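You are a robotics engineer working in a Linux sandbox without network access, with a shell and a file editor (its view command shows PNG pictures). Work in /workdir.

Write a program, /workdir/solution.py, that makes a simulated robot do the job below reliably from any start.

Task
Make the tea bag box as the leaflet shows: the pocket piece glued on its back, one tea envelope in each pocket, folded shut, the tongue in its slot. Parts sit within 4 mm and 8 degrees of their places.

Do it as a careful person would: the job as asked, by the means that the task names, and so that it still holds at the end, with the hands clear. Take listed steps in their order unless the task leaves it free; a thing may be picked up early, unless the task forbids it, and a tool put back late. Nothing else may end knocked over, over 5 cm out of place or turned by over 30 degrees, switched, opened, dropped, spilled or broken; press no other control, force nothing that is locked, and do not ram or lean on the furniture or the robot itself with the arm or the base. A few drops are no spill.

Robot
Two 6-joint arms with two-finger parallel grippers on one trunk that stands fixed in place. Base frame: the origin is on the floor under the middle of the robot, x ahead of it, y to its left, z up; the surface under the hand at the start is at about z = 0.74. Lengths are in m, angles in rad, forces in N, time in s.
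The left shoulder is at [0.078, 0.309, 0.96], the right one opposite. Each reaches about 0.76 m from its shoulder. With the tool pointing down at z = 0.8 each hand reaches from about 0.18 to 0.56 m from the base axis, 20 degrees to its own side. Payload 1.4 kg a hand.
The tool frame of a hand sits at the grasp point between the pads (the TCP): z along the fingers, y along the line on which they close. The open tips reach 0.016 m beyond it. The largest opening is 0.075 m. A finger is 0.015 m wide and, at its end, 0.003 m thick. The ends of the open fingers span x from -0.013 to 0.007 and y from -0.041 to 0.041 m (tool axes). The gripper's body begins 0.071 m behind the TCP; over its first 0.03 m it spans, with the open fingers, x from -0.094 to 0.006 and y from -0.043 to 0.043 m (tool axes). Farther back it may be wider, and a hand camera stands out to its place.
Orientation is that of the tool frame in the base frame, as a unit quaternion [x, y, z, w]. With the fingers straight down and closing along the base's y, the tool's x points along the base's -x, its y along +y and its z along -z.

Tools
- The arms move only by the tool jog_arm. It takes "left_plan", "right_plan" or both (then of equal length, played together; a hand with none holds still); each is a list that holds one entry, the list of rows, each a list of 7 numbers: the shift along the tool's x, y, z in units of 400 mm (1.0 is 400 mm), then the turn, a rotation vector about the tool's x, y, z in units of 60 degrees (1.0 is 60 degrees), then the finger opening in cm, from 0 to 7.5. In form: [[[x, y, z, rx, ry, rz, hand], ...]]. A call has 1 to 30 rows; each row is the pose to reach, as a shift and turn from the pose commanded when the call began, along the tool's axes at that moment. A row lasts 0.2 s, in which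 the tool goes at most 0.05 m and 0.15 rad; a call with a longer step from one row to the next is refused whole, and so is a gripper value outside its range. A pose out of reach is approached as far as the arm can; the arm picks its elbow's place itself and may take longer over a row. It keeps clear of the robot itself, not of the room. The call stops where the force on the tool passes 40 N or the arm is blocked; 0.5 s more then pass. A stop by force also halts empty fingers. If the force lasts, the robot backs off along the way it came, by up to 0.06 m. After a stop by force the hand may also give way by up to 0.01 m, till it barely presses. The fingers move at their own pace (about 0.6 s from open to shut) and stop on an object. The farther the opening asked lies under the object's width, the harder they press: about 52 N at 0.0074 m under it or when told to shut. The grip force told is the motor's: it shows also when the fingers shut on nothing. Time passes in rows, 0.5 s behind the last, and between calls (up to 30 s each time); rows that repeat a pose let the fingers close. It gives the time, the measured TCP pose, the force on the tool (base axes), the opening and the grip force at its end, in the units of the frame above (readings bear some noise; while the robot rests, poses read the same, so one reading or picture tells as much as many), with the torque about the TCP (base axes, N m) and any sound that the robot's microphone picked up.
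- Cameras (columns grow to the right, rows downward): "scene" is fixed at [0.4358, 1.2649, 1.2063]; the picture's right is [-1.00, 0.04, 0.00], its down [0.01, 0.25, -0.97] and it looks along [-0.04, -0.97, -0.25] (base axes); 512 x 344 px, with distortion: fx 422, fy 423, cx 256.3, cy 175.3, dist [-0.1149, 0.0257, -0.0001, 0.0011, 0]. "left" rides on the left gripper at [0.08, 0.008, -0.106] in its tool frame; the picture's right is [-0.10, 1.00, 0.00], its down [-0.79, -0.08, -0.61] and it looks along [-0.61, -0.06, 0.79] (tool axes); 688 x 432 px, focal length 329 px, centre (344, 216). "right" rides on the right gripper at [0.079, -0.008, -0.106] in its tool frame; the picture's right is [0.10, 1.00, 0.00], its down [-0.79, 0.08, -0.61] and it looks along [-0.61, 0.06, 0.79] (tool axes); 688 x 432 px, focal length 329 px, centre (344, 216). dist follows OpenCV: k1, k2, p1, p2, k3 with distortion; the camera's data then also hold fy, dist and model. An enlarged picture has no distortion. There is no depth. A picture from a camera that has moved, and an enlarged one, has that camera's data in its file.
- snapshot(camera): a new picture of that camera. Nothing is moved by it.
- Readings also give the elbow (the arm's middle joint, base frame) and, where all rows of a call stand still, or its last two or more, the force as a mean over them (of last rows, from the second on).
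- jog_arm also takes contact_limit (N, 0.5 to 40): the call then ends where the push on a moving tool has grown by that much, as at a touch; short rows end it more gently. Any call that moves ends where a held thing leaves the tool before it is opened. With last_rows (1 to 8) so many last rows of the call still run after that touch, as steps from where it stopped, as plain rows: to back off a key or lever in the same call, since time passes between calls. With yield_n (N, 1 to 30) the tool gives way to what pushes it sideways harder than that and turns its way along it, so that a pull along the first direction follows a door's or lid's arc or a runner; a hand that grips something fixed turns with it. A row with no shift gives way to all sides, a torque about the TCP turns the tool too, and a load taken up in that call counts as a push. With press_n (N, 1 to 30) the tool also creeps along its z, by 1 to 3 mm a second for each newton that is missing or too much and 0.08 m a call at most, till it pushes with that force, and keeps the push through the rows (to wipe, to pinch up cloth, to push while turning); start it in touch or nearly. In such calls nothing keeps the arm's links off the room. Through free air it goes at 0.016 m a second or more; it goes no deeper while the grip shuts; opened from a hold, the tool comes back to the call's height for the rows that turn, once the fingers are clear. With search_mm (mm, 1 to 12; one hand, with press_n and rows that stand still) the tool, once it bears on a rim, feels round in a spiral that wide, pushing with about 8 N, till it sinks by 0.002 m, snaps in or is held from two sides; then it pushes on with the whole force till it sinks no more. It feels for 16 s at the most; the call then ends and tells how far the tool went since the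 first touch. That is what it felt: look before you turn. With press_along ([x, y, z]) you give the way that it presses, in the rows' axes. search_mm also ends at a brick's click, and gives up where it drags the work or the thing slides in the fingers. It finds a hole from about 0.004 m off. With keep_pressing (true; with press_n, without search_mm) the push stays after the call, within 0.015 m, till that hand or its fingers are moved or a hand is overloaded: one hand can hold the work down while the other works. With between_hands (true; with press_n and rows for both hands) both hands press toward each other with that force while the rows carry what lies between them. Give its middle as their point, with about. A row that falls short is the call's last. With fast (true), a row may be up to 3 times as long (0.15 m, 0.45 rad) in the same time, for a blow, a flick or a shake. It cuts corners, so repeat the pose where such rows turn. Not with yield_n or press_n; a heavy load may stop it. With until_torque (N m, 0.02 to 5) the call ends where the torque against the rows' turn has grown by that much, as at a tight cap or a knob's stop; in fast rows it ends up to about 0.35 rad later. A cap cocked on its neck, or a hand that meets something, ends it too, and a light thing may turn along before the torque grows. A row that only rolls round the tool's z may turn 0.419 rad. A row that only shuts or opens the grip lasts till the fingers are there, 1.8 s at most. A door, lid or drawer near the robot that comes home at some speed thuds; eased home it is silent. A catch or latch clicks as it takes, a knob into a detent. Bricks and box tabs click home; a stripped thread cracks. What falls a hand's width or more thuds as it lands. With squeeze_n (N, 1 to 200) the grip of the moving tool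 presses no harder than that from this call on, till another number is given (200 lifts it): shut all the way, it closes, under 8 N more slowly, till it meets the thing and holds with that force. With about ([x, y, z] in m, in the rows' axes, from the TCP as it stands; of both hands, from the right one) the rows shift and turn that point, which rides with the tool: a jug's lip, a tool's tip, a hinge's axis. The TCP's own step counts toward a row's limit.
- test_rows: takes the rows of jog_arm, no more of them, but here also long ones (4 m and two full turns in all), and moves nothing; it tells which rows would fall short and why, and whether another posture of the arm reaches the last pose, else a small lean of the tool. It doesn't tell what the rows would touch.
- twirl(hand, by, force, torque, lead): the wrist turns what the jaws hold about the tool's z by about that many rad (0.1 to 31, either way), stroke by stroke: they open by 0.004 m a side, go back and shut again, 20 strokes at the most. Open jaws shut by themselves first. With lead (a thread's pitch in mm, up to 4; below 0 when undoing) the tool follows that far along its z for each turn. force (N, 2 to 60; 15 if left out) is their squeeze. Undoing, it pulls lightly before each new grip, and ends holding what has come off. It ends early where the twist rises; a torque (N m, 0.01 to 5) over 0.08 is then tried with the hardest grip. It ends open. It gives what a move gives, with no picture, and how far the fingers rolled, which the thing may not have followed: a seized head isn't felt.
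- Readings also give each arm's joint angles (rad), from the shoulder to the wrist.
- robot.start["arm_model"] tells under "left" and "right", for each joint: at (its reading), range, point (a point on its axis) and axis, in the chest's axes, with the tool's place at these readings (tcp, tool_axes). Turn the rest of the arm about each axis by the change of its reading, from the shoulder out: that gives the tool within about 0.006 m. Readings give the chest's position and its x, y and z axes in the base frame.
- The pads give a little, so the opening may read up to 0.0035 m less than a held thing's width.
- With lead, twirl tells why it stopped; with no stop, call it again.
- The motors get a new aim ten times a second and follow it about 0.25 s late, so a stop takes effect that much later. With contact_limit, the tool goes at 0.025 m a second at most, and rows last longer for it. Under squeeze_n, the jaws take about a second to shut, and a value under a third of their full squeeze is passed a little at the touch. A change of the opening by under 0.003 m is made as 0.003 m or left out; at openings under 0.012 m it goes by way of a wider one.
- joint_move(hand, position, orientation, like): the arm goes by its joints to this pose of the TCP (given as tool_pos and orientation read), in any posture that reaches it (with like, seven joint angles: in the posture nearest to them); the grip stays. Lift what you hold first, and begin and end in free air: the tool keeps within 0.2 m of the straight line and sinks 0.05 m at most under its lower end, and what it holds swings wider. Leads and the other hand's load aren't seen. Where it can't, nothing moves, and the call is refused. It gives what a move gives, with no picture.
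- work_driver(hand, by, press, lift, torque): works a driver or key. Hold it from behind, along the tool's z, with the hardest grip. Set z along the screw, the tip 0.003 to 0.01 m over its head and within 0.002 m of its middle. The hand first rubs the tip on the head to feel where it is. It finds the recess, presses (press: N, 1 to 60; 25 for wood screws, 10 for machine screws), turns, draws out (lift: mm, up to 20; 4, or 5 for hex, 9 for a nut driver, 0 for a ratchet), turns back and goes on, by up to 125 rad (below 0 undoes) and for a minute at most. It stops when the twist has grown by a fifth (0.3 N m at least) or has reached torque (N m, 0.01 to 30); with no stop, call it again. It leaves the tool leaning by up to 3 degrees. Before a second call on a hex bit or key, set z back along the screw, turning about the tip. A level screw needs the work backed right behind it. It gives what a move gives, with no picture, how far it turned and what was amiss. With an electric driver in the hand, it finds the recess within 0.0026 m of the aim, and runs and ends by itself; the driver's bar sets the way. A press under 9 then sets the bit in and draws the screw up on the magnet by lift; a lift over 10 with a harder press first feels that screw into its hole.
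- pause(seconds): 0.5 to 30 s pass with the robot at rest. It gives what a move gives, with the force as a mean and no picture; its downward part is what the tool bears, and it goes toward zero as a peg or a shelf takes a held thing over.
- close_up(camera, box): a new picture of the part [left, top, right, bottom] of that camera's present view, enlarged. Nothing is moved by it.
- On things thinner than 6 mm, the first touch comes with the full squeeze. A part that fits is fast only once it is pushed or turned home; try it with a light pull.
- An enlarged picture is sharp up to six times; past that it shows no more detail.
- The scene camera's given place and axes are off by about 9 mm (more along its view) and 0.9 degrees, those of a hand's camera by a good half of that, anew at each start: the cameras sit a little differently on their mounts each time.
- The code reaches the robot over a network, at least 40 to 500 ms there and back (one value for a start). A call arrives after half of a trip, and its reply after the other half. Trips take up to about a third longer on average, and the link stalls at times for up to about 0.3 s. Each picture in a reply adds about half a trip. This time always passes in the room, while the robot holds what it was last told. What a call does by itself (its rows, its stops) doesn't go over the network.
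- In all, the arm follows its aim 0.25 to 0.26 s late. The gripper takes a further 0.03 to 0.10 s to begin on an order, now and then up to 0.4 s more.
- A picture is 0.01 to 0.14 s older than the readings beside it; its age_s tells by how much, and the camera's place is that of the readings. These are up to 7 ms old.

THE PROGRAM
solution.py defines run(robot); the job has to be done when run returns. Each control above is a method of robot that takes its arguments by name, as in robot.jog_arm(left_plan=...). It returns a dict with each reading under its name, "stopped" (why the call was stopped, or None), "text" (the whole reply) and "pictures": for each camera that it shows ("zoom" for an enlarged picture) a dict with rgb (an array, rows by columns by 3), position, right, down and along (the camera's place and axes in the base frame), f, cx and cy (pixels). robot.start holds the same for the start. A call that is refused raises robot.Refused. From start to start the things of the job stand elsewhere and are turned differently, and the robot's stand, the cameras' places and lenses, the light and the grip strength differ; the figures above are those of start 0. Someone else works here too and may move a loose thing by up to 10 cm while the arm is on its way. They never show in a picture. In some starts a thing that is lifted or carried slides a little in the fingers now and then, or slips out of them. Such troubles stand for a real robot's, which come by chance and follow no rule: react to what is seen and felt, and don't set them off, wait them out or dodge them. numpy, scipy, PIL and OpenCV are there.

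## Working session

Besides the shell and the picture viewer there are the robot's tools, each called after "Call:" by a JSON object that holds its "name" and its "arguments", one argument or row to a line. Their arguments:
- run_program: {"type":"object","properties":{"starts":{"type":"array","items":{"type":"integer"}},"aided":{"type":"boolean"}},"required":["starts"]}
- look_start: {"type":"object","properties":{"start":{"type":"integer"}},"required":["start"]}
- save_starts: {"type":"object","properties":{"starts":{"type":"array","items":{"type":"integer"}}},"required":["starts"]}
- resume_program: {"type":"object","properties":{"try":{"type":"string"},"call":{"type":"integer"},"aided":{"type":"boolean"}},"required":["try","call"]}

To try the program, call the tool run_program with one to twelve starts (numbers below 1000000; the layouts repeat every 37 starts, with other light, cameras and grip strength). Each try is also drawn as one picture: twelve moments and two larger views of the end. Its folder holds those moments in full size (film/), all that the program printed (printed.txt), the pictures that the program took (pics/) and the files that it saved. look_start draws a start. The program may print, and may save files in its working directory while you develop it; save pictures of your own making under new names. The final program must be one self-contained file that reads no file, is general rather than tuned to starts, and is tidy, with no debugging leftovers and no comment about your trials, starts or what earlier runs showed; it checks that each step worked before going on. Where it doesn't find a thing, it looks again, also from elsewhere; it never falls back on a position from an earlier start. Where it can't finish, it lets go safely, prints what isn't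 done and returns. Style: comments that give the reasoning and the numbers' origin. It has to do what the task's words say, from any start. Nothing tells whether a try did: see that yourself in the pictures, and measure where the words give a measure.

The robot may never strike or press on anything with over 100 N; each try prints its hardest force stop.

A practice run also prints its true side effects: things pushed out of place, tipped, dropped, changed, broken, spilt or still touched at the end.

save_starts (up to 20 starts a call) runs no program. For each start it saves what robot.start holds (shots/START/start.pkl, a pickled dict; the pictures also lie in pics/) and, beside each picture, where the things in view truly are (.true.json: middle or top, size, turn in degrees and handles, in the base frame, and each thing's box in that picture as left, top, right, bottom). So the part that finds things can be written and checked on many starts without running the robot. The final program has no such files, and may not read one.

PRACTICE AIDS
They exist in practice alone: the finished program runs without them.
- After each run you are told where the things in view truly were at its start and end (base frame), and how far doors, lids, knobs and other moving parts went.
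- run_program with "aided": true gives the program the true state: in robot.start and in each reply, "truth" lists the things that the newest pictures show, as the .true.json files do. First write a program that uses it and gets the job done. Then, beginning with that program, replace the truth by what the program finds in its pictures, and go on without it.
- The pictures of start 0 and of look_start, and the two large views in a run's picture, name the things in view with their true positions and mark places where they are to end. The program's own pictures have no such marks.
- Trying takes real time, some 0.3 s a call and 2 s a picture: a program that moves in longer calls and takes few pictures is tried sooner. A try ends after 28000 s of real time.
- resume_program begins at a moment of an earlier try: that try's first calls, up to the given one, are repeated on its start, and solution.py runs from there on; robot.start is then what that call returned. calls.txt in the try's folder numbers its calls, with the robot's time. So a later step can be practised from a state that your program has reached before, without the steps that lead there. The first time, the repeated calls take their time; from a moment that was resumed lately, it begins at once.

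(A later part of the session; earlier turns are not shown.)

```bash
cd /workdir && cat src/f_survey.py
```

```text
# ------------------------------------------------------------------------------------------------
# Finding the things, and calibrating the arms on the flat blank.
# ------------------------------------------------------------------------------------------------
UPRIGHT = about(Y, 90)          # x down, and z (the inside, or the label) level
BOARD_TOP = TABLE + 0.008
# How each thing can stand or lie: its shape and its pose, apart from its place and heading.
STANCES = {
    "box": [(BLANK, Pose(Z * (TABLE + CARD * MM)))],
    "piece": [(PIECE, Pose(Z * (BOARD_TOP + 0.0445), UPRIGHT)), (PIECE, Pose(Z * TABLE))],
    "bottle": [(HOLSTERED, Pose(Z * (BOARD_TOP + 0.012)))],
    "hole": [(HOLE, Pose(Z * (BOARD_TOP + 0.012)))],
    **{colour: [(RACKED, Pose(Z * (BOARD_TOP + 0.034), UPRIGHT)), (ENVELOPE, Pose(Z * (TABLE + 0.0025)))]
       for colour in ORDER}}
COLOURS = {"box": "card", "piece": "card", "bottle": "pale", "hole": "dark", **{colour: colour for colour in ORDER}}


BLANK_ENDS = [np.array([(u, v, 0) for v in range(-30, 31, 10)]) * MM for u in (-116, FRONT_END)]
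BLANK_MARKS = np.array([(u, v, 0) for u in (-116, 25, FRONT_END) for v in (-40, 40)]) * MM


def facing(point, R, distance):
    """The pose with these axes at which the hand's camera has the point at some distance, in the
    upper middle of its picture (22 degrees off the fingers' line), where the fingers hide nothing."""
    return Pose(point - R @ (vec(80, 0, -106) + distance * np.array([-0.375, 0, 0.927])), R)


class Bench:
    """The two arms, the room, and where each thing was last seen."""

    def __init__(self, robot):
        self.robot = robot
        self.arms = {hand: Arm(robot, hand) for hand in ("left", "right")}
        self.left, self.right = self.arms["left"], self.arms["right"]
        self.room = Room(self.arms)
        self.where = {}
        self.angles = FLAT.copy()       # the creases' angles, degrees
        self.glued = False
        self.edge = None                # the x of the table's near edge

    def stance(self, name, pose):
        """The shape that a thing shows in a pose, and the pose set exactly upright or flat."""
        shape, stance = max(STANCES[name], key=lambda entry: entry[1].R[2] @ pose.R[2])
        return shape, Pose((*pose.p[:2], stance.p[2]), about(Z, heading(pose.R[:, 1]) - 90) @ stance.R)

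    def model(self, name, pose):
        """The shape that a thing shows in a pose, and its points."""
        if name == "box":
            shape = BOX if self.glued else BLANK
            return shape, shape.folded(self.angles)
        shape = self.stance(name, pose)[0]
        return shape, shape.points

    def put(self, name, pose):
        """Note where a thing is; None if it is in a hand or has become part of the box."""
        if name in ORDER and pose is not None and pose.R[0, 2] > 0.5:
            pose = pose @ Pose(R=about(X, 180))         # in the rack, the labels face the robot
        self.where[name] = pose
        self.room.blocks.pop(name, None)
        if pose is not None:
            self.room.blocks[name] = block(pose, self.model(name, pose)[1])

    def screened(self, view):
        """A view with the other arm left out."""
        other = self.room.other(view.arm)
        corners = np.array([(x, y, z) for x in (-1, 1) for y in (-1, 1) for z in (-1, 1)]) * 0.85
        for ball in other.balls(other.q)[0]:
            view.hide(ball[:3] + corners * ball[3])
        near = np.sign((other.pose.inv() @ view.camera.p)[1])
        for side in (near,) if len(other.load) else (1, -1):      # the far finger is behind what the hand holds
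            view.hide(other.pose @ finger_points(side, other.width), None, 4)
        return view

    def look(self, arm):
        return self.screened(arm.look())

    def enlarge(self, view, points, camera=None):
        """A close-up of some points of a view, at most six times enlarged."""
        size, pixels = np.array(view.hidden.shape[::-1]), view.pixels(points, camera)
        half = size / 2 * np.clip(np.max((np.ptp(pixels, axis=0) + 16) / size), 1 / 6, 1)
        middle = np.clip((pixels.min(0) + pixels.max(0)) / 2, half, size - half)
        reply = self.robot.close_up(camera=view.arm.hand, box=[int(n) for n in np.r_[middle - half, middle + half]])
        return self.screened(View(view.arm, reply["pictures"]["zoom"], view))

    def park(self, arm):
        """Up and to the arm's own side, with the fingers down."""
        self.room.travel(arm, Pose((0.26, np.sign(arm.chain.base[1]) * 0.39, 0.98), pointing(0, 10)))

    def plausible(self, name, p):
        """Whether a thing can be at p. At first the glue board is on the blank's left and the rack on
        its right; later nothing is behind the leaflet's foot, whose drawings would pass for parts."""
        if "far side" in self.room.blocks:
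            return 0.15 < p[0] < self.room.blocks["far side"][0].p[0] - self.room.blocks["far side"][1][0] - 0.04 and abs(p[1]) < 0.6
        if name == "box" or "box" not in self.where:
            return name == "box" and 0.2 < p[0] < 0.65 and abs(p[1]) < 0.28
        dx, dy = (p - self.where["box"].p)[:2]
        if name == "bottle":
            return "piece" in self.where and 0.06 < np.linalg.norm((p - self.where["piece"].p)[:2]) < 0.25 and -0.1 < dx < 0.2 and 0.14 < dy < 0.42
        return abs(dx) < 0.2 and 0.13 < (dy if name == "piece" else -dy) < 0.42

    def spot(self, view, name, stances=None):
        """(score, pose) of the best match for a thing anywhere in a picture; the score is 0 if none."""
        colour, best = COLOURS[name], (0.0, None)
        mask = view.mask(colour)
        if name == "box" or name in ORDER:             # white labels and the flap's white lining
            mask |= view.mask("white") & cv2.dilate(mask, np.ones((15, 15), np.uint8))
        for _, stance in stances or STANCES[name]:
            shape, points = self.model(name, stance)
            turns = [0] if name in ("bottle", "hole") else range(0, 180 if name in ORDER else 360, 10)
            tried = []
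            for overlap, pose in search(view, shape, points, mask, [stance], turns, lambda p: self.plausible(name, p)):
                if overlap < 0.4 or len(tried) == 4:
                    break
                if any(np.linalg.norm(pose.minus(p) * (20, 20, 20, 1, 1, 1)) < 0.6 for p in tried):
                    continue
                tried.append(pose)
                pose, share = locate([view], shape, colour, pose, ROUGHLY_ON_TABLE, points=points)
                if name != "box" or self.right_way_round(view, pose):
                    score = share * min(1, overlap / 0.7) * min(1, 0.2 + view.shown(pose @ points))
                    best = max(best, (score, pose), key=lambda entry: entry[0])
        return best

    def right_way_round(self, view, pose):
        """The blank's two ends look much alike in outline, but the flap's inside is mostly white."""
        lining = np.array([(u, v, 0) for u in range(-110, -90, 2) for v in range(-30, 31, 2)]) * MM
        lining = pose @ panel_frames(self.angles)[FLAP + 1] @ lining
        white = sample(view.mask("white"), view.pixels(lining), 0).mean()
        return white > 0.2 * max(view.shown(lining), 0.4) or (self.glued and view.shown(lining) < 0.4)

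    def survey_poses(self, arm):
        """Views of the whole table from high up, the likeliest first."""
        side = np.sign(arm.chain.base[1])
        return [Pose((x, side * y, z), pointing(side * yaw, pitch)) for x, y, z, yaw, pitch in (
            (0.28, 0.17, 0.98, 0, 0), (0.34, 0.27, 1.0, 0, 10), (0.25, 0.26, 1.0, -40, -5),
            (0.36, 0.15, 1.0, 35, 5), (0.4, 0.2, 1.02, -20, 20))]

    def find(self, names, arms, untouched=False):
        """Look over the table until each of the named things has been seen well, and then closely at doubtful matches."""
        best = {name: (0.0, None) for name in names}

        def examine(view):
            for name in [name for name in names if best[name][0] < 0.85]:
                best[name] = max(best[name], self.spot(view, name, STANCES[name][:1] if untouched else None), key=lambda entry: entry[0])
                note("  spot", view.arm.hand, name, *best[name])  # DEV
                if best[name][0] > 0.3:
                    self.put(name, best[name][1])

        for k, arm in itertools.product(range(5), arms):
            if any(score < 0.7 for score, _ in best.values()):
                with contextlib.suppress(Trouble):
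                    self.room.travel(arm, self.survey_poses(arm)[k])
                    examine(self.look(arm))
        for name, arm in itertools.product(names, arms):
            if 0.3 < best[name][0] < 0.6:
                with contextlib.suppress(Trouble):
                    examine(self.close_look(arm, name))
        for name, (score, _) in best.items():
            if score <= 0.45:
                raise Trouble(f"the {name} is not to be seen")

    def sight(self, view, name):
        """Bring a thing's pose up to date from a picture; returns how far it was from where it was thought."""
        before = self.where[name]
        shape, points = self.model(name, before)
        pose, share = locate([view], shape, COLOURS[name], self.stance(name, before)[1], points=points)
        for u in (-30, 30, -60, 60) if name == "box" else ():
            if share < 0.9:             # its long sides fit even if it has been moved along them
                other, fits = locate([view], shape, "card", self.stance(name, before)[1] @ Pose(vec(u, 0, 0)), points=points)
                if fits > share + 0.1:
                    pose, share = other, fits
        if np.linalg.norm(pose.p - before.p) < 0.008 and share > 0.5:
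            # It has not been moved, so what this picture leaves open is to stay as it was.
            pose, share = max((pose, share - 0.1), locate([view], shape, COLOURS[name], self.stance(name, before)[1], UNMOVED, points=points),
                              key=lambda entry: entry[1])
        elif share < 0.7:
            score, found = self.spot(view, name)
            if score > max(share, 0.5):
                shape, points = self.model(name, found)
                pose, share = locate([view], shape, COLOURS[name], self.stance(name, found)[1], points=points)
        note("  sight", name, share, pose, pose.minus(before)[:3] / MM)  # DEV
        if share < 0.5:
            raise Trouble(f"the {name} is not where it was")
        self.put(name, pose)
        return np.linalg.norm(self.where[name] @ points - before @ points, axis=1).mean()

    def close_look(self, arm, name):
        """A picture of a thing from close by."""
        points = self.where[name] @ self.model(name, self.where[name])[1]
        middle, beside = (points.min(0) + points.max(0)) / 2, self.room.beside(arm)
        ahead = heading(middle - arm.chain.base)
        poses = [facing(middle, pointing(ahead + yaw, pitch), distance)
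                 for distance in (0.24, 0.28) for yaw in (0, -30, 30, -60, 60) for pitch in (10, 25, 40)]
        self.room.travel(arm, first_good(poses, lambda p: self.room.ease(arm, [p], beside=beside) / 1.5, f"look at the {name}"))
        return self.look(arm)

    def find_bottle(self):
        """The bottle is pale and hard to pick out from afar, so it is first looked at where it should be."""
        self.put("bottle", self.where["bottle"] or self.where["hole"])
        try:
            self.sight(self.close_look(self.left, "bottle"), "bottle")
        except Trouble:
            self.find(["bottle"], [self.left])

    def survey(self):
        """Raise the hands, find the blank, calibrate on it, and then find everything else."""
        for arm in self.arms.values():
            arm.opening = 7.5
            arm.go(arm.pose.shifted(Z * np.clip(0.95 - arm.pose.p[2], 0.001, 0.15)))
        self.find(["box"], [self.left, self.right])
        # Until they have been seen, the things on the boards are given all the space they can be in.
        x, y, _ = self.where["box"].p
        self.room.blocks.update({"left side": block(Pose(), [(0.2, y + 0.11, 0.7), (1.0, 0.8, 0.87)]),
                                 "right side": block(Pose(), [(0.2, y - 0.11, 0.7), (1.0, -0.8, 0.82)]),
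                                 "middle": block(Pose(), [(0.2, -0.8, 0.7), (1.0, 0.8, 0.76)]),
                                 "leaflet": block(Pose((x + 0.17, y, TABLE), about(Y, 25)), [(0, -0.4, 0), (0.3, 0.4, 0.3)])})
        self.calibrate()
        self.find(["piece"], [self.left], True)
        self.put("bottle", Pose((*(self.where["piece"] @ vec(0, 0, -124.6))[:2], BOARD_TOP + 0.012)))      # behind the piece
        self.find_bottle()
        self.find(ORDER, [self.right], True)
        del self.room.blocks["right side"], self.room.blocks["middle"]
        self.note_boards()

    def note_boards(self):
        """The boards (300 x 120 mm) lie under their things. The leaflet's stand (420 mm wide, leaning
        back) and the tea things are behind and beside them; all of that space is left alone."""
        where, blocks = self.where, self.room.blocks
        bottle, far, near = where["bottle"].p, where["green"].p, where["yellow"].p
        glue = Pose((*bottle[:2], TABLE), about(Z, heading(bottle - where["piece"] @ vec(0, 0, 18))))
        rack = Pose((*(far + near)[:2] / 2, TABLE), about(Z, heading(far - near)))
        blocks["holder"] = block(glue, [vec(-22, -22, 0), vec(22, 22, 50)])
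        glue = glue @ Pose(vec(-85, 0, 0))
        blocks["glue board"], blocks["rack"] = block(glue, BOARD.points), block(rack, BOARD.points)
        for u in (-90, 0, 90):
            blocks[f"bars {u}"] = block(rack, [vec(u - 10, -36, 0), vec(u + 10, 36, 26)])
        x, y = (glue.p + rack.p)[:2] / 2
        blocks["leaflet"] = block(Pose((x + 0.17, y - 0.07, TABLE), about(Y, 25)), [(0, -0.25, 0), (0.3, 0.25, 0.3)])
        blocks["far side"] = block(Pose(), [(x + 0.23, -0.7, 0.7), (1.0, 0.8, 0.9)])
        blocks["left side"] = block(Pose(), [(0.2, glue.p[1] + 0.13, 0.7), (1.0, 0.8, 0.80)])

    def views_of_blank(self, arm, count):
        """[(view, the pixels of the blank's marks)], in postures that differ as much as they can. Both ends of
        the blank have to show, and the first view leaves the widest margin round it."""
        beside, view, found, taken = self.room.beside(arm), self.look(arm), [], []
        for k in range(count + 4):
            if k < 2:
                blank, margin = self.where["box"], 18 if k else 45
                corners = blank @ (np.array([(u, v, 0) for u in (-124 - margin, 173 + margin)
                                             for v in (-40 - margin, 0, 40 + margin)]) * MM)
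                poses = [facing(blank @ vec(u, v, 0), pointing(yaw, pitch, roll), distance) for u, v, yaw, pitch, roll, distance
                         in np.random.default_rng(0).uniform((-50, -40, -150, -45, -50, 0.19), (100, 40, 150, 50, 50, 0.35), (2500, 6))]
                # From behind x = 0.18 the plate under the arms would be in the way.
                poses = [p for p in poses if (p @ arm.mount()).p[0] > 0.18 and arm.room(p) > 0.15]
                shown = np.array([view.shown(corners, p @ arm.mount()) for p in poses])
                poses = [(s, p) for s, p in zip(shown, poses)
                         if s > 0.6 and self.room.ease(arm, [p], beside=beside) > 1.5]
                if not poses:
                    raise Trouble(f"the {arm.hand} hand has no room to look at the blank")
                shown, joints = np.array([s for s, _ in poses]), np.array([arm.joints_for(p) for _, p in poses])
            if taken:
                apart = np.linalg.norm((joints[:, None] - taken) * (2, 1.5, 1.5, 1, 1, 0.5), axis=2).min(1)
                choice = np.argmax(apart * shown ** 3)
            else:
                choice = np.argmax(shown - 0.2 * np.array([p.R[2, 2] for _, p in poses]))
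            taken.append(joints[choice])
            try:
                self.room.travel(arm, poses[choice][1])
            except Trouble:
                continue
            view = self.look(arm)
            score, pose = self.spot(view, "box")
            if score > 0.5:
                pose, share = locate([view], BLANK, "card", pose, (0.02, 0.02, 0.02, 0.05, 0.05, 0.1))
                if k == 0:
                    self.put("box", self.stance("box", pose)[1])
                if share > 0.8 and min(view.shown(pose @ end) for end in BLANK_ENDS) > 0.4:
                    found.append((view, view.pixels(pose @ BLANK_MARKS)))
            note("  view", arm.hand, len(poses), shown[choice], score, pose, len(found))  # DEV
            if len(found) == count:
                break
        if len(found) < count - 3:
            raise Trouble("the blank is not where it was seen")
        return found

    def fit_errors(self, seen):
        """Fit both arms' errors and the blank's place to the blank's corners in many pictures, and to
        the fingertips, which show how the cameras sit on the hands."""
        blank, n = self.where["box"], len(ERROR_SPREAD)
        part = {self.left: slice(0, n), self.right: slice(n, 2 * n)}
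        tips = [(views[0], fingertips(views)) for views in ([view for view, _ in seen if view.arm is arm] for arm in part)]
        spread = np.r_[ERROR_SPREAD, ERROR_SPREAD, 0.03, 0.03, 0.1]

        def blank_at(x):
            return Pose((*(blank.p[:2] + x[-3:-1]), TABLE + CARD * MM), about(Z, blank.yaw + np.degrees(x[-1])))

        def misses(x):
            """In units of their scatter: 1 px for the corners, since the joints have play."""
            result = [view.pixels(blank_at(x) @ BLANK_MARKS, view.arm.camera(view.q, x[part[view.arm]])) - pixels
                      for view, pixels in seen]
            for view, pixels in tips:
                a, b = view.pixels([apex(-1, view.opening), apex(1, view.opening)], view.arm.mount(x[part[view.arm]])) - pixels
                result.append(np.r_[(a + b) / 0.3, (a - b) / 0.5])
            return result

        x = np.zeros(len(spread))
        for loss in ("linear", "soft_l1"):
            x = spread * least_squares(lambda s: np.concatenate([m.ravel() for m in misses(s * spread)] + [s]),
                                       x / spread, loss=loss, f_scale=2, max_nfev=6).x
        scatter = [np.sqrt(np.mean(m ** 2)) for m in misses(x)[:len(seen)]]
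        note("calibrated", blank_at(x), np.percentile(scatter, (50, 80, 100)), *misses(x)[len(seen):])  # DEV
        if np.percentile(scatter, 85) > 3:
            raise Trouble("the pictures of the blank do not agree")
        for arm in part:
            arm.error = x[part[arm]]
            arm.goal = arm.tool(arm.command - arm.trim)
            note("  ", arm.hand, np.degrees(arm.error[:6]), arm.error[6:11] / MM, arm.error[11:14] / MM, np.degrees(arm.error[14:17]), arm.error[17:] / MM)  # DEV
        self.put("box", blank_at(x))

    def find_edge(self, views):
        """The table's near edge runs along y, and the floor beyond it is darker and less red than the wood."""
        xs = np.arange(0.1, 0.45, 0.002)
        points = np.stack(np.meshgrid(xs, np.arange(-0.3, 0.3, 0.01), TABLE, indexing="ij"), -1).reshape(-1, 3)
        rise, count = 0, 100
        for view in views:
            red = np.where(view.hidden, np.nan, np.clip(view.colours[..., 0] - view.colours[..., 2], -0.7, -0.1))
            red = sample(red, view.pixels(points), np.nan).reshape(len(xs), -1)
            rise, count = rise + np.nansum(red[4:] - red[:-4], 1), count + np.isfinite(red[4:] + red[:-4]).sum(1)
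        self.edge = xs[2 + np.argmax(rise / count)]
        note("  edge", self.edge, np.sort(rise / count)[[-1, -12]])  # DEV

    def calibrate(self):
        seen = []
        for arm in (self.right, self.left):
            self.park(self.room.other(arm))
            seen += self.views_of_blank(arm, 12)
        self.fit_errors(seen)
        self.find_edge([view for view, _ in seen])
```

```bash
cd /workdir && cat src/h_glue.py
```

```text
# ------------------------------------------------------------------------------------------------
# Steps 1 and 2 of the leaflet: the pocket piece is glued on the back panel.
# ------------------------------------------------------------------------------------------------
# Across the pleats from above, with the camera at either end.
TOP_GRIPS = [Pose(vec(12, 0, 22), pointing(yaw, pitch)) for pitch in (0, 15, -15, 28) for yaw in (0, 180)]
# The same for placing the piece: leaning so, the camera sees the blank's far end between the fingers.
PLACING_GRIPS = [Pose(vec(11, 0, 23), pointing(yaw, pitch)) for pitch in (12, 19) for yaw in (0, 180)]
# Glue goes on in rows of dots (9 mm wide), well inside the piece's plate: v of two rows and of spare ones, and u of the dots.
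ROWS, DOTS = (-18, 18, 0, -28, 28, -9, 9), range(-25, 26, 10)
OPEN_TIME = 280     # s; the glue dries in about 300 (measured), without changing its look


def upright_grip(pitch):
    """Across the standing piece's pleats. Its plate is wider than the open hand, so the fingers'
    slanting edge (47 degrees off their line) has to pass it, by 6 mm."""
    u = max(0.7 * pitch - 29.5, -19.5)
    return grip_at(HEEL, vec(u, 0, max(11, 6 + (u + 44.5) * np.tan(np.radians(47 - pitch)))), 180, pitch - 90)


class Gluer(Hands):
    def __init__(self, robot):
        super().__init__(robot)
        self.rows = list(ROWS)      # those that are still bare
        self.dabbed = {}            # the others, with the time at which each was made

    def placing_grips(self, blank, least=0.1):
        """The grips with which the left hand can set the piece on the blank, if that has this pose, and still can
        if the piece turns by 7 degrees between the pads."""
        eases = [(self.room.ease(self.left, [(blank @ g @ hinged(TIP, a)).shifted(Z * h) for a in (-7, 7) for h in (0.005, 0.03)]
                                 + [blank @ g @ back(0.04)], ("box", "table"), 0.075), g) for g in PLACING_GRIPS]
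        return [g for ease, g in eases if ease > 0.3] or [g for ease, g in eases if ease > least]

    def fetch_blank(self):
        """If the blank is out of the left hand's easy reach, the shut fingertips drag it nearer. They press on its
        middle (u = 25) unless there is glue, and go 12 mm farther, since the arm gives by that much."""
        footprint = dotted(BLANK.points)

        def tips(pose, u, arm):
            point = pose @ vec(u, 0, 0)
            return grip_at(HEEL, point, heading(point - arm.chain.base), 20)

        for attempt in range(5):
            blank, bare = self.where["box"], len(self.rows) == len(ROWS)
            if self.placing_grips(blank, 0.3 if bare and attempt < 4 else 0.1):
                return
            shifts = sorted((vec(x, y, 0) for x in range(-160, 161, 20) for y in range(-160, 161, 20) if x or y), key=np.linalg.norm)
            options = [(d + 0.012 * unit(d), u, arm) for d in shifts
                       if self.clear_of(blank.shifted(d) @ footprint, ("box",)) > 0.005 and self.placing_grips(blank.shifted(d - 0.01 * unit(d)), 0.3)
                       for u in (25, 65, -66, 115)[not bare:] for arm in self.arms.values()]
            shift, u, arm = first_good(options, lambda o: self.room.ease(o[2], [
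                tips(blank.shifted(d), *o[1:]).shifted(Z * h) for d in (0, o[0]) for h in (0, 0.05)], ("box", "table"), 0.0), "fetch the blank")
            self.park(self.room.other(arm))
            arm.opening = 0
            self.room.travel(arm, tips(blank, u, arm).shifted(Z * 0.05))
            if self.sight(self.look(arm), "box") < 0.01:
                arm.creep(tips(blank, u, arm).shifted(Z * 0.004), step=0.015)
                arm.press(5, 0.012)
                for share in np.linspace(0, 1, int(np.linalg.norm(shift) / 0.01) + 2)[1:]:
                    arm.go(tips(blank.shifted(shift * share), u, arm).shifted(Z * (arm.goal @ HEEL - blank.p)[2]))
                    arm.press(5, 0.004)
                self.put("box", blank.shifted((arm.pose @ HEEL - blank @ vec(u, 0, 0)) * (1, 1, 0)))
                arm.go(arm.goal.shifted(Z * 0.05))
                self.sight(self.close_look(arm, "box"), "box")
            self.park(arm)
        raise Trouble("the blank cannot be brought within reach")

    def lay_piece(self):
        """The piece stands on its end: it is laid on its back, so that it can be taken from above."""
        self.fetch_blank()
        self.lay_ready("piece", (0.32, 0.2), self.left, self.placing_grips(self.where["box"]),
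                       [upright_grip(pitch) for pitch in (45, 40, 35, 30, 25, 20, 16, 12, 8, 4, 0, -4)], TOP_GRIPS)

    def take_bottle(self):
        self.find_bottle()
        arm, bottle = self.left, self.where["bottle"]
        ahead = heading(bottle.p - arm.chain.base) - bottle.yaw
        grip = self.approach(arm, "bottle", [Pose(vec(0, 0, 82), pointing(ahead + yaw, pitch))
                                             for yaw in (0, -20, 20, -40) for pitch in (30, 38, 22, 45)], 0.04)
        arm.creep(self.where["bottle"] @ grip, step=0.015)
        arm.settle(0.001)
        # The bottle is round: its frame is turned so that -x faces the camera.
        self.where["bottle"] = Pose(self.where["bottle"].p, about(Z, heading(arm.pose.R[:, 1]) - 90))
        self.put("hole", self.where["bottle"])
        self.close_on(arm, "bottle")
        taken = arm.pose
        arm.creep(arm.goal.shifted(Z * 0.05), step=0.012)
        self.look_past("bottle", "hole")
        # The way back is the way out, so that the errors of the arm and of the camera cancel.
        self.bottle_home, self.hole_seen = taken @ self.held["bottle"][1], self.where["hole"].p

    def white(self, view, points):
        """The share of these points of the blank at which glue shows."""
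        return sample(cv2.dilate(view.mask("white"), np.ones((3, 3), np.uint8)), view.pixels(self.where["box"] @ np.array(points)), 0).mean()

    def wet_rows(self, ahead=90):
        """The rows that will still be wet so many seconds from now; placing the piece takes about 90."""
        return [v for v, time in self.dabbed.items() if self.left.time + ahead - time < OPEN_TIME]

    def check_rows(self):
        """Strike out the rows in which less than 4 dots show."""
        view = self.close_look(self.left, "box")
        self.sight(view, "box")
        for v in self.wet_rows():
            dots = np.array([self.white(view, [vec(u + a, v + b, 1) for a in (-2, 0, 2) for b in (-2, 0, 2)]) for u in DOTS])
            note("  dots", v, dots)  # DEV
            if np.sum(dots > 0.4) < 4:
                del self.dabbed[v]

    def glue(self):
        """See to it that there are two wet rows, as long as there is room for more, and that the bottle is back."""
        def wanted():
            return len(self.wet_rows()) < 2 and self.rows

        while wanted() or "bottle" in self.held:
            if "bottle" not in self.held:
                self.take_bottle()
            while wanted():
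                self.dab_row()
            self.return_bottle()
            self.check_rows()
        if not self.wet_rows():
            raise Trouble("there is no wet glue on the blank")

    def dab_row(self):
        """The glue flows where the nozzle is within 4 mm of the card. A nozzle that slides on the card may stick the
        blank to the table, so each dot is dabbed on from above. For the first one the nozzle comes down by
        steps until a drop shows, and for the others it goes just below that height."""
        arm, v = self.left, self.rows[0]

        def tip():
            return self.where["box"].inv() @ (arm.pose @ self.held["bottle"][1]).p

        def nozzle(u, w):
            return self.tool_for("bottle", Pose(self.where["box"] @ vec(u, v, w), about(Z, ahead)))

        ahead = heading(self.where["box"].p - arm.chain.base)
        for _ in range(4):
            self.room.travel(arm, nozzle(DOTS[0], 40))
            if self.look_past("bottle", "box") < 0.01:
                break
        arm.creep(nozzle(DOTS[0], 10), step=0.015)
        arm.settle(0.001)
        del self.rows[0]
        heights = [10]
        for w in np.arange(7.5, -5, -1.2):
            arm.creep(nozzle(DOTS[0], w))
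            view = self.look(arm)
            heights.append(tip()[2] / MM)
            drop = self.white(view, [tip() * (1, 1, 0) + vec(a, b, 0) for a in range(-5, 6) for b in range(-5, 6)])
            note("  drop", w, heights[-1], drop, arm.force)  # DEV
            if drop > 0.3:
                break
        else:
            raise Trouble("no glue flows")
        w = min(heights[-1] - 0.5, np.mean(heights[-2:]) - 1.4)
        for last, u in zip(DOTS, DOTS[1:]):
            arm.go(nozzle(last, w + 10), nozzle(u, w + 10), nozzle(u, w), step=0.006)
            for _ in range(4):
                if tip()[2] / MM < w + 0.3:
                    break
                arm.go(arm.goal.shifted(Z * -0.001))
            note("  dab", w, tip() / MM, arm.force)  # DEV
        arm.go(nozzle(DOTS[-1], 20))
        self.dabbed[v] = arm.time

    def return_bottle(self):
        """The cap has 1.3 mm of play in the hole. Where it bears on the rim, 10 mm higher than at home,
        places round about are tried."""
        arm = self.left

        def home():
            moved = (self.where["hole"].p - self.hole_seen) * (1, 1, 0)
            raised = max(0, self.hole_seen[2] - self.bottle_home.p[2])      # it may have slid as it was lifted
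            return self.bottle_home.shifted(moved * (np.linalg.norm(moved) > 0.004) + Z * raised)

        for _ in range(5):
            self.room.travel(arm, self.tool_for("bottle", home().shifted(Z * 0.045)))
            arm.settle()
            if self.look_past("bottle", "hole") < 0.003:
                break
        for offset in [np.zeros(3)] + [about(Z, a) @ vec(r, 0, 0) for r in (2, 4) for a in (0, 180, 90, 270, 45, 225, 135, 315)]:
            arm.creep(self.tool_for("bottle", home().shifted(offset + Z * 0.013)), step=0.008)
            arm.settle()
            arm.press(2, 0.02)
            short = (arm.pose @ self.held["bottle"][1]).p - home().p
            note("  home", offset / MM, short / MM, arm.force)  # DEV
            if short[2] < 0.0045:
                break
            arm.go(arm.goal.shifted(Z * 0.008), step=0.008)
            self.check_held("bottle")
        else:
            raise Trouble("the bottle does not go into its holder")
        self.put("hole", None)
        self.let_go("bottle", self.stance("bottle", arm.pose @ self.held["bottle"][1])[1])
        self.sight(self.look(arm), "bottle")

    def hover(self, name, other, place, stages):
        """Bring a held thing down over its place, place(), by stages (height, tolerance). At each it is
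        moved until a picture shows it that near."""
        arm, points = self.arms[self.held[name][0]], self.whole(name)
        self.room.travel(arm, self.tool_for(name, place().shifted(Z * stages[0][0])))
        for height, within in stages:
            for k in range(6):
                arm.creep(self.tool_for(name, place().shifted(Z * height)), step=0.015)
                arm.settle(within / 3)
                self.look_past(name, other)
                miss = arm.pose @ self.held[name][1] @ points - place().shifted(Z * height) @ points
                note("  hover", height, np.linalg.norm(miss[:, :2], axis=1).mean() / MM, miss.mean(0) / MM)  # DEV
                if np.linalg.norm(miss[:, :2], axis=1).mean() < within * (1 + k / 4):
                    break
            else:
                raise Trouble(f"the {name} cannot be brought to its place")

    def gauge_piece(self):
        """Measure the held piece closely, by the end of its plate that shows against the bare table."""
        arm, view = self.left, self.look(self.left)
        self.check_held("piece", view)
        held, camera = self.held["piece"][1], arm.mount()
        end = 44.5 * np.sign((held.inv() @ camera.p)[0])
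        zoom = self.enlarge(view, held @ np.array([vec(end, -39, 0), vec(end, 39, 0), vec(end / 3, 0, 0)]), camera)
        x, shares = fit([(v, shape, "card", lambda x, shape=shape: (held.nudged(x) @ shape.points, camera))
                         for v, shape in ((view, PIECE), (zoom, PLATE))], [0.002] * 3 + [0.02] * 3, ROUGH[1:])
        note("  gauge", shares, x[:3] / MM, np.degrees(x[3:]))  # DEV
        if shares.min() < 0.3:
            raise Trouble("the piece is not to be made out in the hand")
        self.held["piece"] = (arm.hand, held.nudged(x))

    def gauge_blank(self, view):
        """The same for the blank under the piece. Its creases do not show, so its far end is measured."""
        box = self.where["box"]
        far = (TONGUE_END, -95) if (box.inv() @ view.camera.p)[0] > 0 else (140, FRONT_END)
        zoom = self.enlarge(view, box @ np.array([vec(u, v, 0) for u in far for v in (-40, 40)]))
        views = [self.past(v, "piece") for v in (view, zoom)]
        box = locate(views[:1], BLANK, "card", box, UNMOVED)[0]
        box, share = locate(views, BLANK, "card", box, [0.003] * 3 + [0.015] * 3, ROUGH[1:])
        note("  blank", share, box.minus(self.where["box"])[:3] @ box.R / MM)  # DEV
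        if share < 0.6:
            raise Trouble("the blank is not to be made out")
        self.put("box", box)

    def post_watch(self):
        """Set the right hand's camera to look across the blank, as nearly square to it as the arms allow."""
        arm, box = self.right, self.where["box"]
        beside = np.concatenate([self.left.bulk()] + [balls for h in (0, 0.04) for balls in self.left.balls(
            self.left.joints_for(self.tool_for("piece", box.shifted(Z * h))))]) + vec(0, 0, 0, 35)
        poses = [facing(box @ vec(15, 0, 15), pointing(box.yaw + side + skew, pitch, roll), distance)
                 for skew in (0, 12, -12, 24, -24, 36, -36, 48, -48, 60, -60) for side in (90, -90)
                 for pitch in (33, 24, 42) for distance in (0.3, 0.35, 0.4) for roll in (0, 25, -25)]
        self.room.travel(arm, first_good(poses, lambda p: self.room.ease(arm, [p], beside=beside) / 1.5, "watch the piece"))

    def gauge_across(self, piece):
        """The piece's pose on the blank, put right by the right hand's camera, which has both in one picture. It
        shows the very ways in which the piece can slide between the pads: along the blank, up, and tilting."""
        def placed(u, w, tilt, roll=0.0):
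            return piece.nudged(np.array((u, 0, w, roll, tilt, 0)))

        view, box = self.look(self.right), self.where["box"]
        box, camera = locate([view.without(PIECE, box @ piece @ PIECE.points)], FACE, "face", box, [0.005] * 3 + [0.02] * 3)[0], view.camera
        rough = fit([(view.without(BLANK, box @ BLANK.points), PIECE, "card", lambda x: (box @ placed(*x) @ PIECE.points, camera))],
                    (0.005, 0.005, 0.1), ROUGH)[0]
        piece = placed(*rough)
        ends = [self.enlarge(view, box @ FACE.points[part]) for part in (FACE.points[:, 0] < -0.1, FACE.points[:, 0] > 0.16)]
        close = self.enlarge(view, box @ piece @ PIECE.points)
        box, flat = locate([v.without(PIECE, box @ piece @ PIECE.points) for v in (view, close, *ends)],
                           FACE, "face", box, [0.003] * 3 + [0.02] * 3, ROUGH[2:])
        # The piece hangs 0.35 mm farther from this camera than the other one has it (measured).
        farther = box @ Pose(vec(0, -0.35 * np.sign((box.inv() @ camera.p)[1]), 0))
        x, sharpness = match_piece(close, close.without(BLANK, box @ BLANK.points), lambda x: farther @ placed(*x) @ PIECE.points,
                                   np.array((0.004, 0.004, 0.07, 0.025)))
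        note("  across", flat, sharpness, piece.p / MM, rough[:2] / MM, np.degrees(rough[2]), x[:2] / MM, np.degrees(x[2:]), "cam", box.inv() @ view.camera.p / MM)  # DEV
        if flat < 0.6 or sharpness < 0.28:
            raise Trouble("the piece is not to be made out from the side")
        return placed(*x[:3])

    def gauge_both(self):
        """The left hand's camera tells how the blank lies crosswise, and the right one's all the rest."""
        arm = self.left
        if not arm.gripping:
            raise Trouble("the piece has slipped out")
        self.gauge_blank(self.look(arm))
        tool = self.where["box"].inv() @ arm.pose
        self.held["piece"] = (arm.hand, tool.inv() @ self.gauge_across(tool @ self.held["piece"][1]))

    def line_up(self):
        """The plate is only 3 mm shorter than the back panel, and if it lies 1 mm off along the blank, its edge
        keeps a wing from folding. The arm cannot be set that closely, so it comes down again and again
        until it happens to stop right."""
        arm, corners = self.left, PLATE.points[:4]

        def miss():
            return (self.where["box"].inv() @ arm.pose @ self.held["piece"][1] @ corners - corners) / MM

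        for k in range(30):
            arm.alight(self.tool_for("piece", self.where["box"].shifted(Z * 0.007)))
            within = 0.25 + 0.015 * k
            if k % 5 == 4 or np.abs(miss()[:, 0]).max() < within + 0.2:
                self.gauge_both()
                note("  line up", k, miss()[:, 0], miss().mean(0), miss()[:, 2])  # DEV
                if np.all(np.abs(miss() - (0, 0, 6.5)) < (within, 1.5, 2.5)):
                    return
        raise Trouble("the piece cannot be brought to its place")

    def place_piece(self):
        arm = self.left
        if "bottle" in self.held:
            self.glue()
        self.lay_piece()
        self.glue()
        self.take(arm, "piece", self.placing_grips(self.where["box"]))
        aside = first_good([arm.goal.shifted(Z * h) for h in (0.06, 0.04, 0.02)],       # above its own shadow
                           lambda p: self.room.ease(arm, [p]), "raise the piece")
        arm.go(aside, step=0.01)
        self.gauge_piece()
        for _ in range(4):
            self.room.travel(arm, self.tool_for("piece", self.where["box"].shifted(Z * 0.025)))
            if self.sight(self.past(self.look(arm), "piece"), "box") < 0.01:
                break
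        self.post_watch()
        self.gauge_both()
        self.line_up()
        if not self.wet_rows(30):
            raise Trouble("the glue has dried")
        # The glue takes hold within seconds of the first touch, however the piece stands then: so the
        # piece is not pushed into it but let go from these few mm, and falls flat.
        aimed = self.where["box"].inv() @ arm.pose @ self.held["piece"][1]; side = (self.held["piece"][1].inv() @ arm.mount().p)[0]  # DEV
        self.let_go("piece", None, 0.04)
        self.glued = True
        self.put("box", self.stance("box", self.where["box"])[1])
        with contextlib.suppress(Trouble): note("PIECE OFFSET aimed", aimed.p / MM, "camera end", side, "dropped", self.gauge_across(Pose(aimed.p * Y, about(Z, aimed.yaw))))  # DEV
```

```bash
cd /workdir && cat src/g_handle.py; ls runs/106_start72/pics | tail -30
```

```text
# ------------------------------------------------------------------------------------------------
# Taking, carrying and laying down. A grip is the tool's pose in the thing's frame.
# ------------------------------------------------------------------------------------------------
# For each thing: its parts with their colours, the squeeze (N; light, since card buckles) and the opening that it gives.
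HANDLING = {"piece": ([(PIECE, "card")], 8, 0.0676), "box": ([(BOX, "card")], 8, 0.0676),
            "bottle": ([(BOTTLE, "pale"), (NOZZLE, "green"), (BAND, "green")], 28, 0.0288),
            **{colour: ([(ENVELOPE, colour)], 5, 0.0556) for colour in ORDER}}
PAD_STIFFNESS = 52 / 0.0074     # N for each metre that the opening is asked under a thing's width
SUPPORTS = ("glue board", "holder", "rack", "bars -90", "bars 0", "bars 90")        # what things stand on or in


def grip_at(part, point, yaw, pitch):
    """The pose with these angles at which a part of the tool (TOE, say) is at a point."""
    R = pointing(yaw, pitch)
    return Pose(point - R @ part, R)


def back(distance):
    return Pose(Z * -distance)


def hinged(point, degrees):
    """A turn about the y axis through a point; positive takes what lies beyond it in +x down."""
    R = about(Y, degrees)
    return Pose(point - R @ point, R)


def dotted(points):
    """Points all over the block round a thing, for telling whether it is clear of other things."""
    low, high = points.min(0), points.max(0)
    axes = [np.linspace(a, b, int((b - a) / 0.03) + 2) for a, b in zip(low, high)]
    return np.stack(np.meshgrid(*axes), -1).reshape(-1, 3)


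class Hands(Bench):
    def __init__(self, robot):
        super().__init__(robot)
        self.held = {}      # the name of each thing in a hand: (the hand, its pose in the tool's frame)
        self.pictured = {}  # and the picture in which that was measured
        self.taken_from = None      # where the last of them lay

    def clear_of(self, points, without):
        """How far points are from all other things, and from the table's near and right-hand edges."""
        inside = points[:, :2] - (self.edge, self.room.blocks["rack"][0].p[1] - 0.3)
        return min(inside.min(), self.room.gap(np.c_[points, np.zeros(len(points))], ("table", *without)))

    def grip_ease(self, arm, name, pose, grip):
        tool, near = pose @ grip, () if pose.R[2, 2] > 0.7 and name != "bottle" else SUPPORTS
        return self.room.ease(arm, [tool, tool @ back(0.06), tool.shifted(Z * 0.04)], (name, "table", *near), 0.075)

    def approach(self, arm, name, grips, gap):
        """Bring the open hand up to a thing, looking on the way, since it may have been moved. The hand
        stops short by gap of the first of the grips that is within easy reach. Returns that grip."""
        arm.opening = 7.5
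        for _ in range(4):
            grip = first_good(grips, lambda g: self.grip_ease(arm, name, self.where[name], g), f"take the {name}")
            self.room.travel(arm, self.where[name] @ grip @ back(0.06))
            if self.sight(self.look(arm), name) < 0.01:
                break
        else:
            raise Trouble(f"the {name} does not keep its place")
        for _ in range(4):
            arm.creep(self.where[name] @ grip @ back(gap), step=0.02)
            arm.settle()
            if self.sight(self.look(arm), name) > 0.015:
                raise Trouble(f"the {name} has been moved")
            miss = arm.pose.inv() @ self.where[name] @ grip @ back(gap)
            if abs(miss.p[1]) < 0.001 and np.linalg.norm(miss.p) < 0.003:
                break
        return grip

    def lies_flat(self, name):
        return self.where[name].R[2, 2] > 0.7

    def take(self, arm, name, grips):
        """Take a thing by one of these grips and lift it clear."""
        if name in ORDER and self.lies_flat(name):
            # It is only 5 mm thick, so the open fingers feel for the table on either side of it.
            grip = self.approach(arm, name, grips, 0.02)
            arm.creep((self.where[name] @ grip).shifted(Z * 0.004), step=0.008)
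            arm.settle()
            if not arm.press(2, 0.012):
                raise Trouble("the fingers have not met the table")
            note("  table at", (arm.pose @ TOE)[2] / MM, arm.force)  # DEV
            arm.go(arm.goal.shifted(Z * -0.001))
        else:
            grip = self.approach(arm, name, grips, 0.035)
            arm.creep(self.where[name] @ grip, step=0.011)
        self.close_on(arm, name)
        arm.go(arm.goal.shifted(Z * 0.03), step=0.009)

    def close_on(self, arm, name):
        """The limit on the squeeze is passed at the touch, enough to dent card. So the opening that is asked for
        is itself only as narrow as gives 5 N more than the limit."""
        _, squeeze, width = HANDLING[name]
        arm.fingers(100 * (width - (squeeze + 5) / PAD_STIFFNESS), squeeze_n=squeeze)
        note("  shut on", name, arm.width, arm.squeeze, arm.force)  # DEV
        if not arm.gripping or abs(arm.width - width) > 0.004:
            raise Trouble(f"the fingers have missed the {name}")
        held, self.taken_from = arm.pose.inv() @ self.where[name], self.where[name]
        self.held[name] = (arm.hand, held.shifted(-Y * held.p[1]))      # the fingers have centred it
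        self.put(name, None)
        self.pictured.pop(name, None)
        arm.load = held @ dotted(self.whole(name))

    def marks(self, name):
        return [(shape, BOX.folded(self.angles) if shape is BOX else shape.points, colour) for shape, colour in HANDLING[name][0]]

    def whole(self, name):
        return np.concatenate([points for _, points, _ in self.marks(name)])

    def has_slid(self, name, view):
        """Whether a held thing sits otherwise than when it was last measured."""
        hand, held = self.held[name]
        arm, (shape, points, _) = self.arms[hand], self.marks(name)[0]
        if not arm.gripping:
            raise Trouble(f"the {name} has slipped out")
        return name not in self.pictured or not unmoved(self.pictured[name], view, view.silhouette(shape, held @ points, arm.mount()))

    def check_held(self, name, view=None):
        """Measure how a thing sits in the fingers now. Returns how far it has slid."""
        hand, before = self.held[name]
        arm, points = self.arms[hand], self.whole(name)
        view = view or self.look(arm)
        if not self.has_slid(name, view):
            return 0.0
        held, share = locate_held(view, self.marks(name), before)
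        note("  held", name, share, held, held.minus(before)[:3] / MM, np.degrees(held.minus(before)[3:]))  # DEV
        if share < 0.4:
            raise Trouble(f"the {name} is not to be made out in the hand")
        self.held[name], self.pictured[name], arm.load = (hand, held), view, held @ dotted(points)
        return np.linalg.norm(held @ points - before @ points, axis=1).max()

    def past(self, view, name):
        """A picture with a held thing left out."""
        for shape, points, _ in self.marks(name):
            view = view.without(shape, self.held[name][1] @ points, view.arm.mount())
        return view

    def look_past(self, name, other):
        """One picture for both a held thing and what it is brought to. Returns how far either was off."""
        view = self.look(self.arms[self.held[name][0]])
        slid = self.check_held(name, view)
        return max(slid, self.sight(self.past(view, name), other))

    def tool_for(self, name, pose):
        """The tool's pose that puts the held thing at a pose."""
        return pose @ self.held[name][1].inv()

    def let_go(self, name, pose, rise=0.06):
        """Open, note the thing at this pose and draw the hand back along its fingers."""
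        arm = self.arms[self.held.pop(name)[0]]
        arm.fingers(7.5)
        arm.load = np.zeros((0, 3))
        self.put(name, pose)
        for away in (arm.goal @ back(rise), arm.goal.shifted(Z * rise), arm.goal @ back(rise / 2)):
            if arm.room(away) > 0:
                arm.go(away, step=0.012)
                break

    def lay_down(self, name, aim, taker, next_grips, any_grips):
        """Lay a held thing on its back, on a free spot near aim where the taker can take it again by one of
        next_grips, or else by one of any_grips. If it was taken upright, the wrist can seldom turn the whole
        right angle, so the thing is set aslant on its lower edge and pressed flat, turning between the pads."""
        hand, held = self.held[name]
        arm, points = self.arms[hand], self.whole(name)
        edge, footprint = np.array([points[:, 0].max(), 0, points[:, 2].min()]), dotted(points)
        pads = TIP - Z * 0.009

        def way(flat, tilt):
            """The tool keeps its angle while the pads go down in an arc; they stop above the table."""
            start = self.tool_for(name, flat @ hinged(edge, tilt))
            arc = [start.shifted(self.tool_for(name, flat @ hinged(edge, t)) @ pads - start @ pads)
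                   for t in np.linspace(tilt, 0, 4)]
            return [p.shifted(Z * max(0, TABLE + 0.002 - (p @ np.array([TOE, HEEL]))[:, 2].min())) for p in arc]

        def ease(option):
            flat, tilt, clear = option
            poses = way(flat, tilt)
            least = min(clear / 0.012, self.room.ease(
                arm, [poses[-1], poses[0], poses[0].shifted(Z * 0.03), poses[-1] @ back(0.05)], ("table",), 0.075))
            return least if least < 0.15 else max(worth * min(1, least, max(self.grip_ease(taker, name, flat, grip) for grip in grips))
                                                  for worth, grips in ((1, next_grips), (0.3, any_grips)))

        spots = [Pose((x, y, TABLE - edge[2]), about(Z, yaw)) for x, y, yaw in
                 np.random.default_rng(0).uniform((0.22, aim[1] - 0.35, -180), (0.5, aim[1] + 0.3, 180), (7000, 3))]
        spots = [(p, self.clear_of(p @ footprint, ())) for p in spots]
        options = sorted(((p, tilt, clear) for p, clear in spots if clear > 0.005 for tilt in (5, 10, 25, 40, 50, 58, 66)),
                         key=lambda o: np.linalg.norm(o[0].p[:2] - aim) + 0.003 * o[1])
        load, arm.load = arm.load, np.zeros((0, 3))
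        try:
            flat, tilt, _ = first_good(options, ease, f"lay the {name} down")
        finally:
            arm.load = load
        note("  lay", flat, tilt)  # DEV
        self.room.travel(arm, way(flat, tilt)[0].shifted(Z * 0.03))
        self.check_held(name)
        arm.go(*way(flat, tilt), step=0.006)
        self.let_go(name, flat)
        self.sight(self.look(arm), name)

    def lay_ready(self, name, aim, taker, next_grips, standing_grips, lying_grips):
        """See to it that a thing lies where the taker can take it by one of next_grips."""
        def ease(arm, grips):
            return max(self.grip_ease(arm, name, self.where[name], grip) for grip in grips)

        for least in (0.3, 0.15):
            if name not in self.held:
                if self.lies_flat(name) and ease(taker, next_grips) > least:
                    return
                grips = lying_grips if self.lies_flat(name) else standing_grips
                arm = taker if ease(taker, grips) > 0.15 else self.room.other(taker)
                self.park(self.room.other(arm))
                self.take(arm, name, grips)
            arm = self.arms[self.held[name][0]]
            self.lay_down(name, aim, taker, next_grips, lying_grips)
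            if arm is not taker:
                self.park(arm)
174_left.json
174_left.png
178_left.json
178_left.png
182_left.json
182_left.png
195_left.json
195_left.png
202_left.json
202_left.png
206_left.json
206_left.png
219_left.json
219_left.png
224_left.json
224_left.png
229_left.json
229_left.png
244_left.json
244_left.png
249_left.json
249_left.png
252_left.json
252_left.png
264_left.json
264_left.png
270_left.json
270_left.png
275_left.json
275_left.png
```

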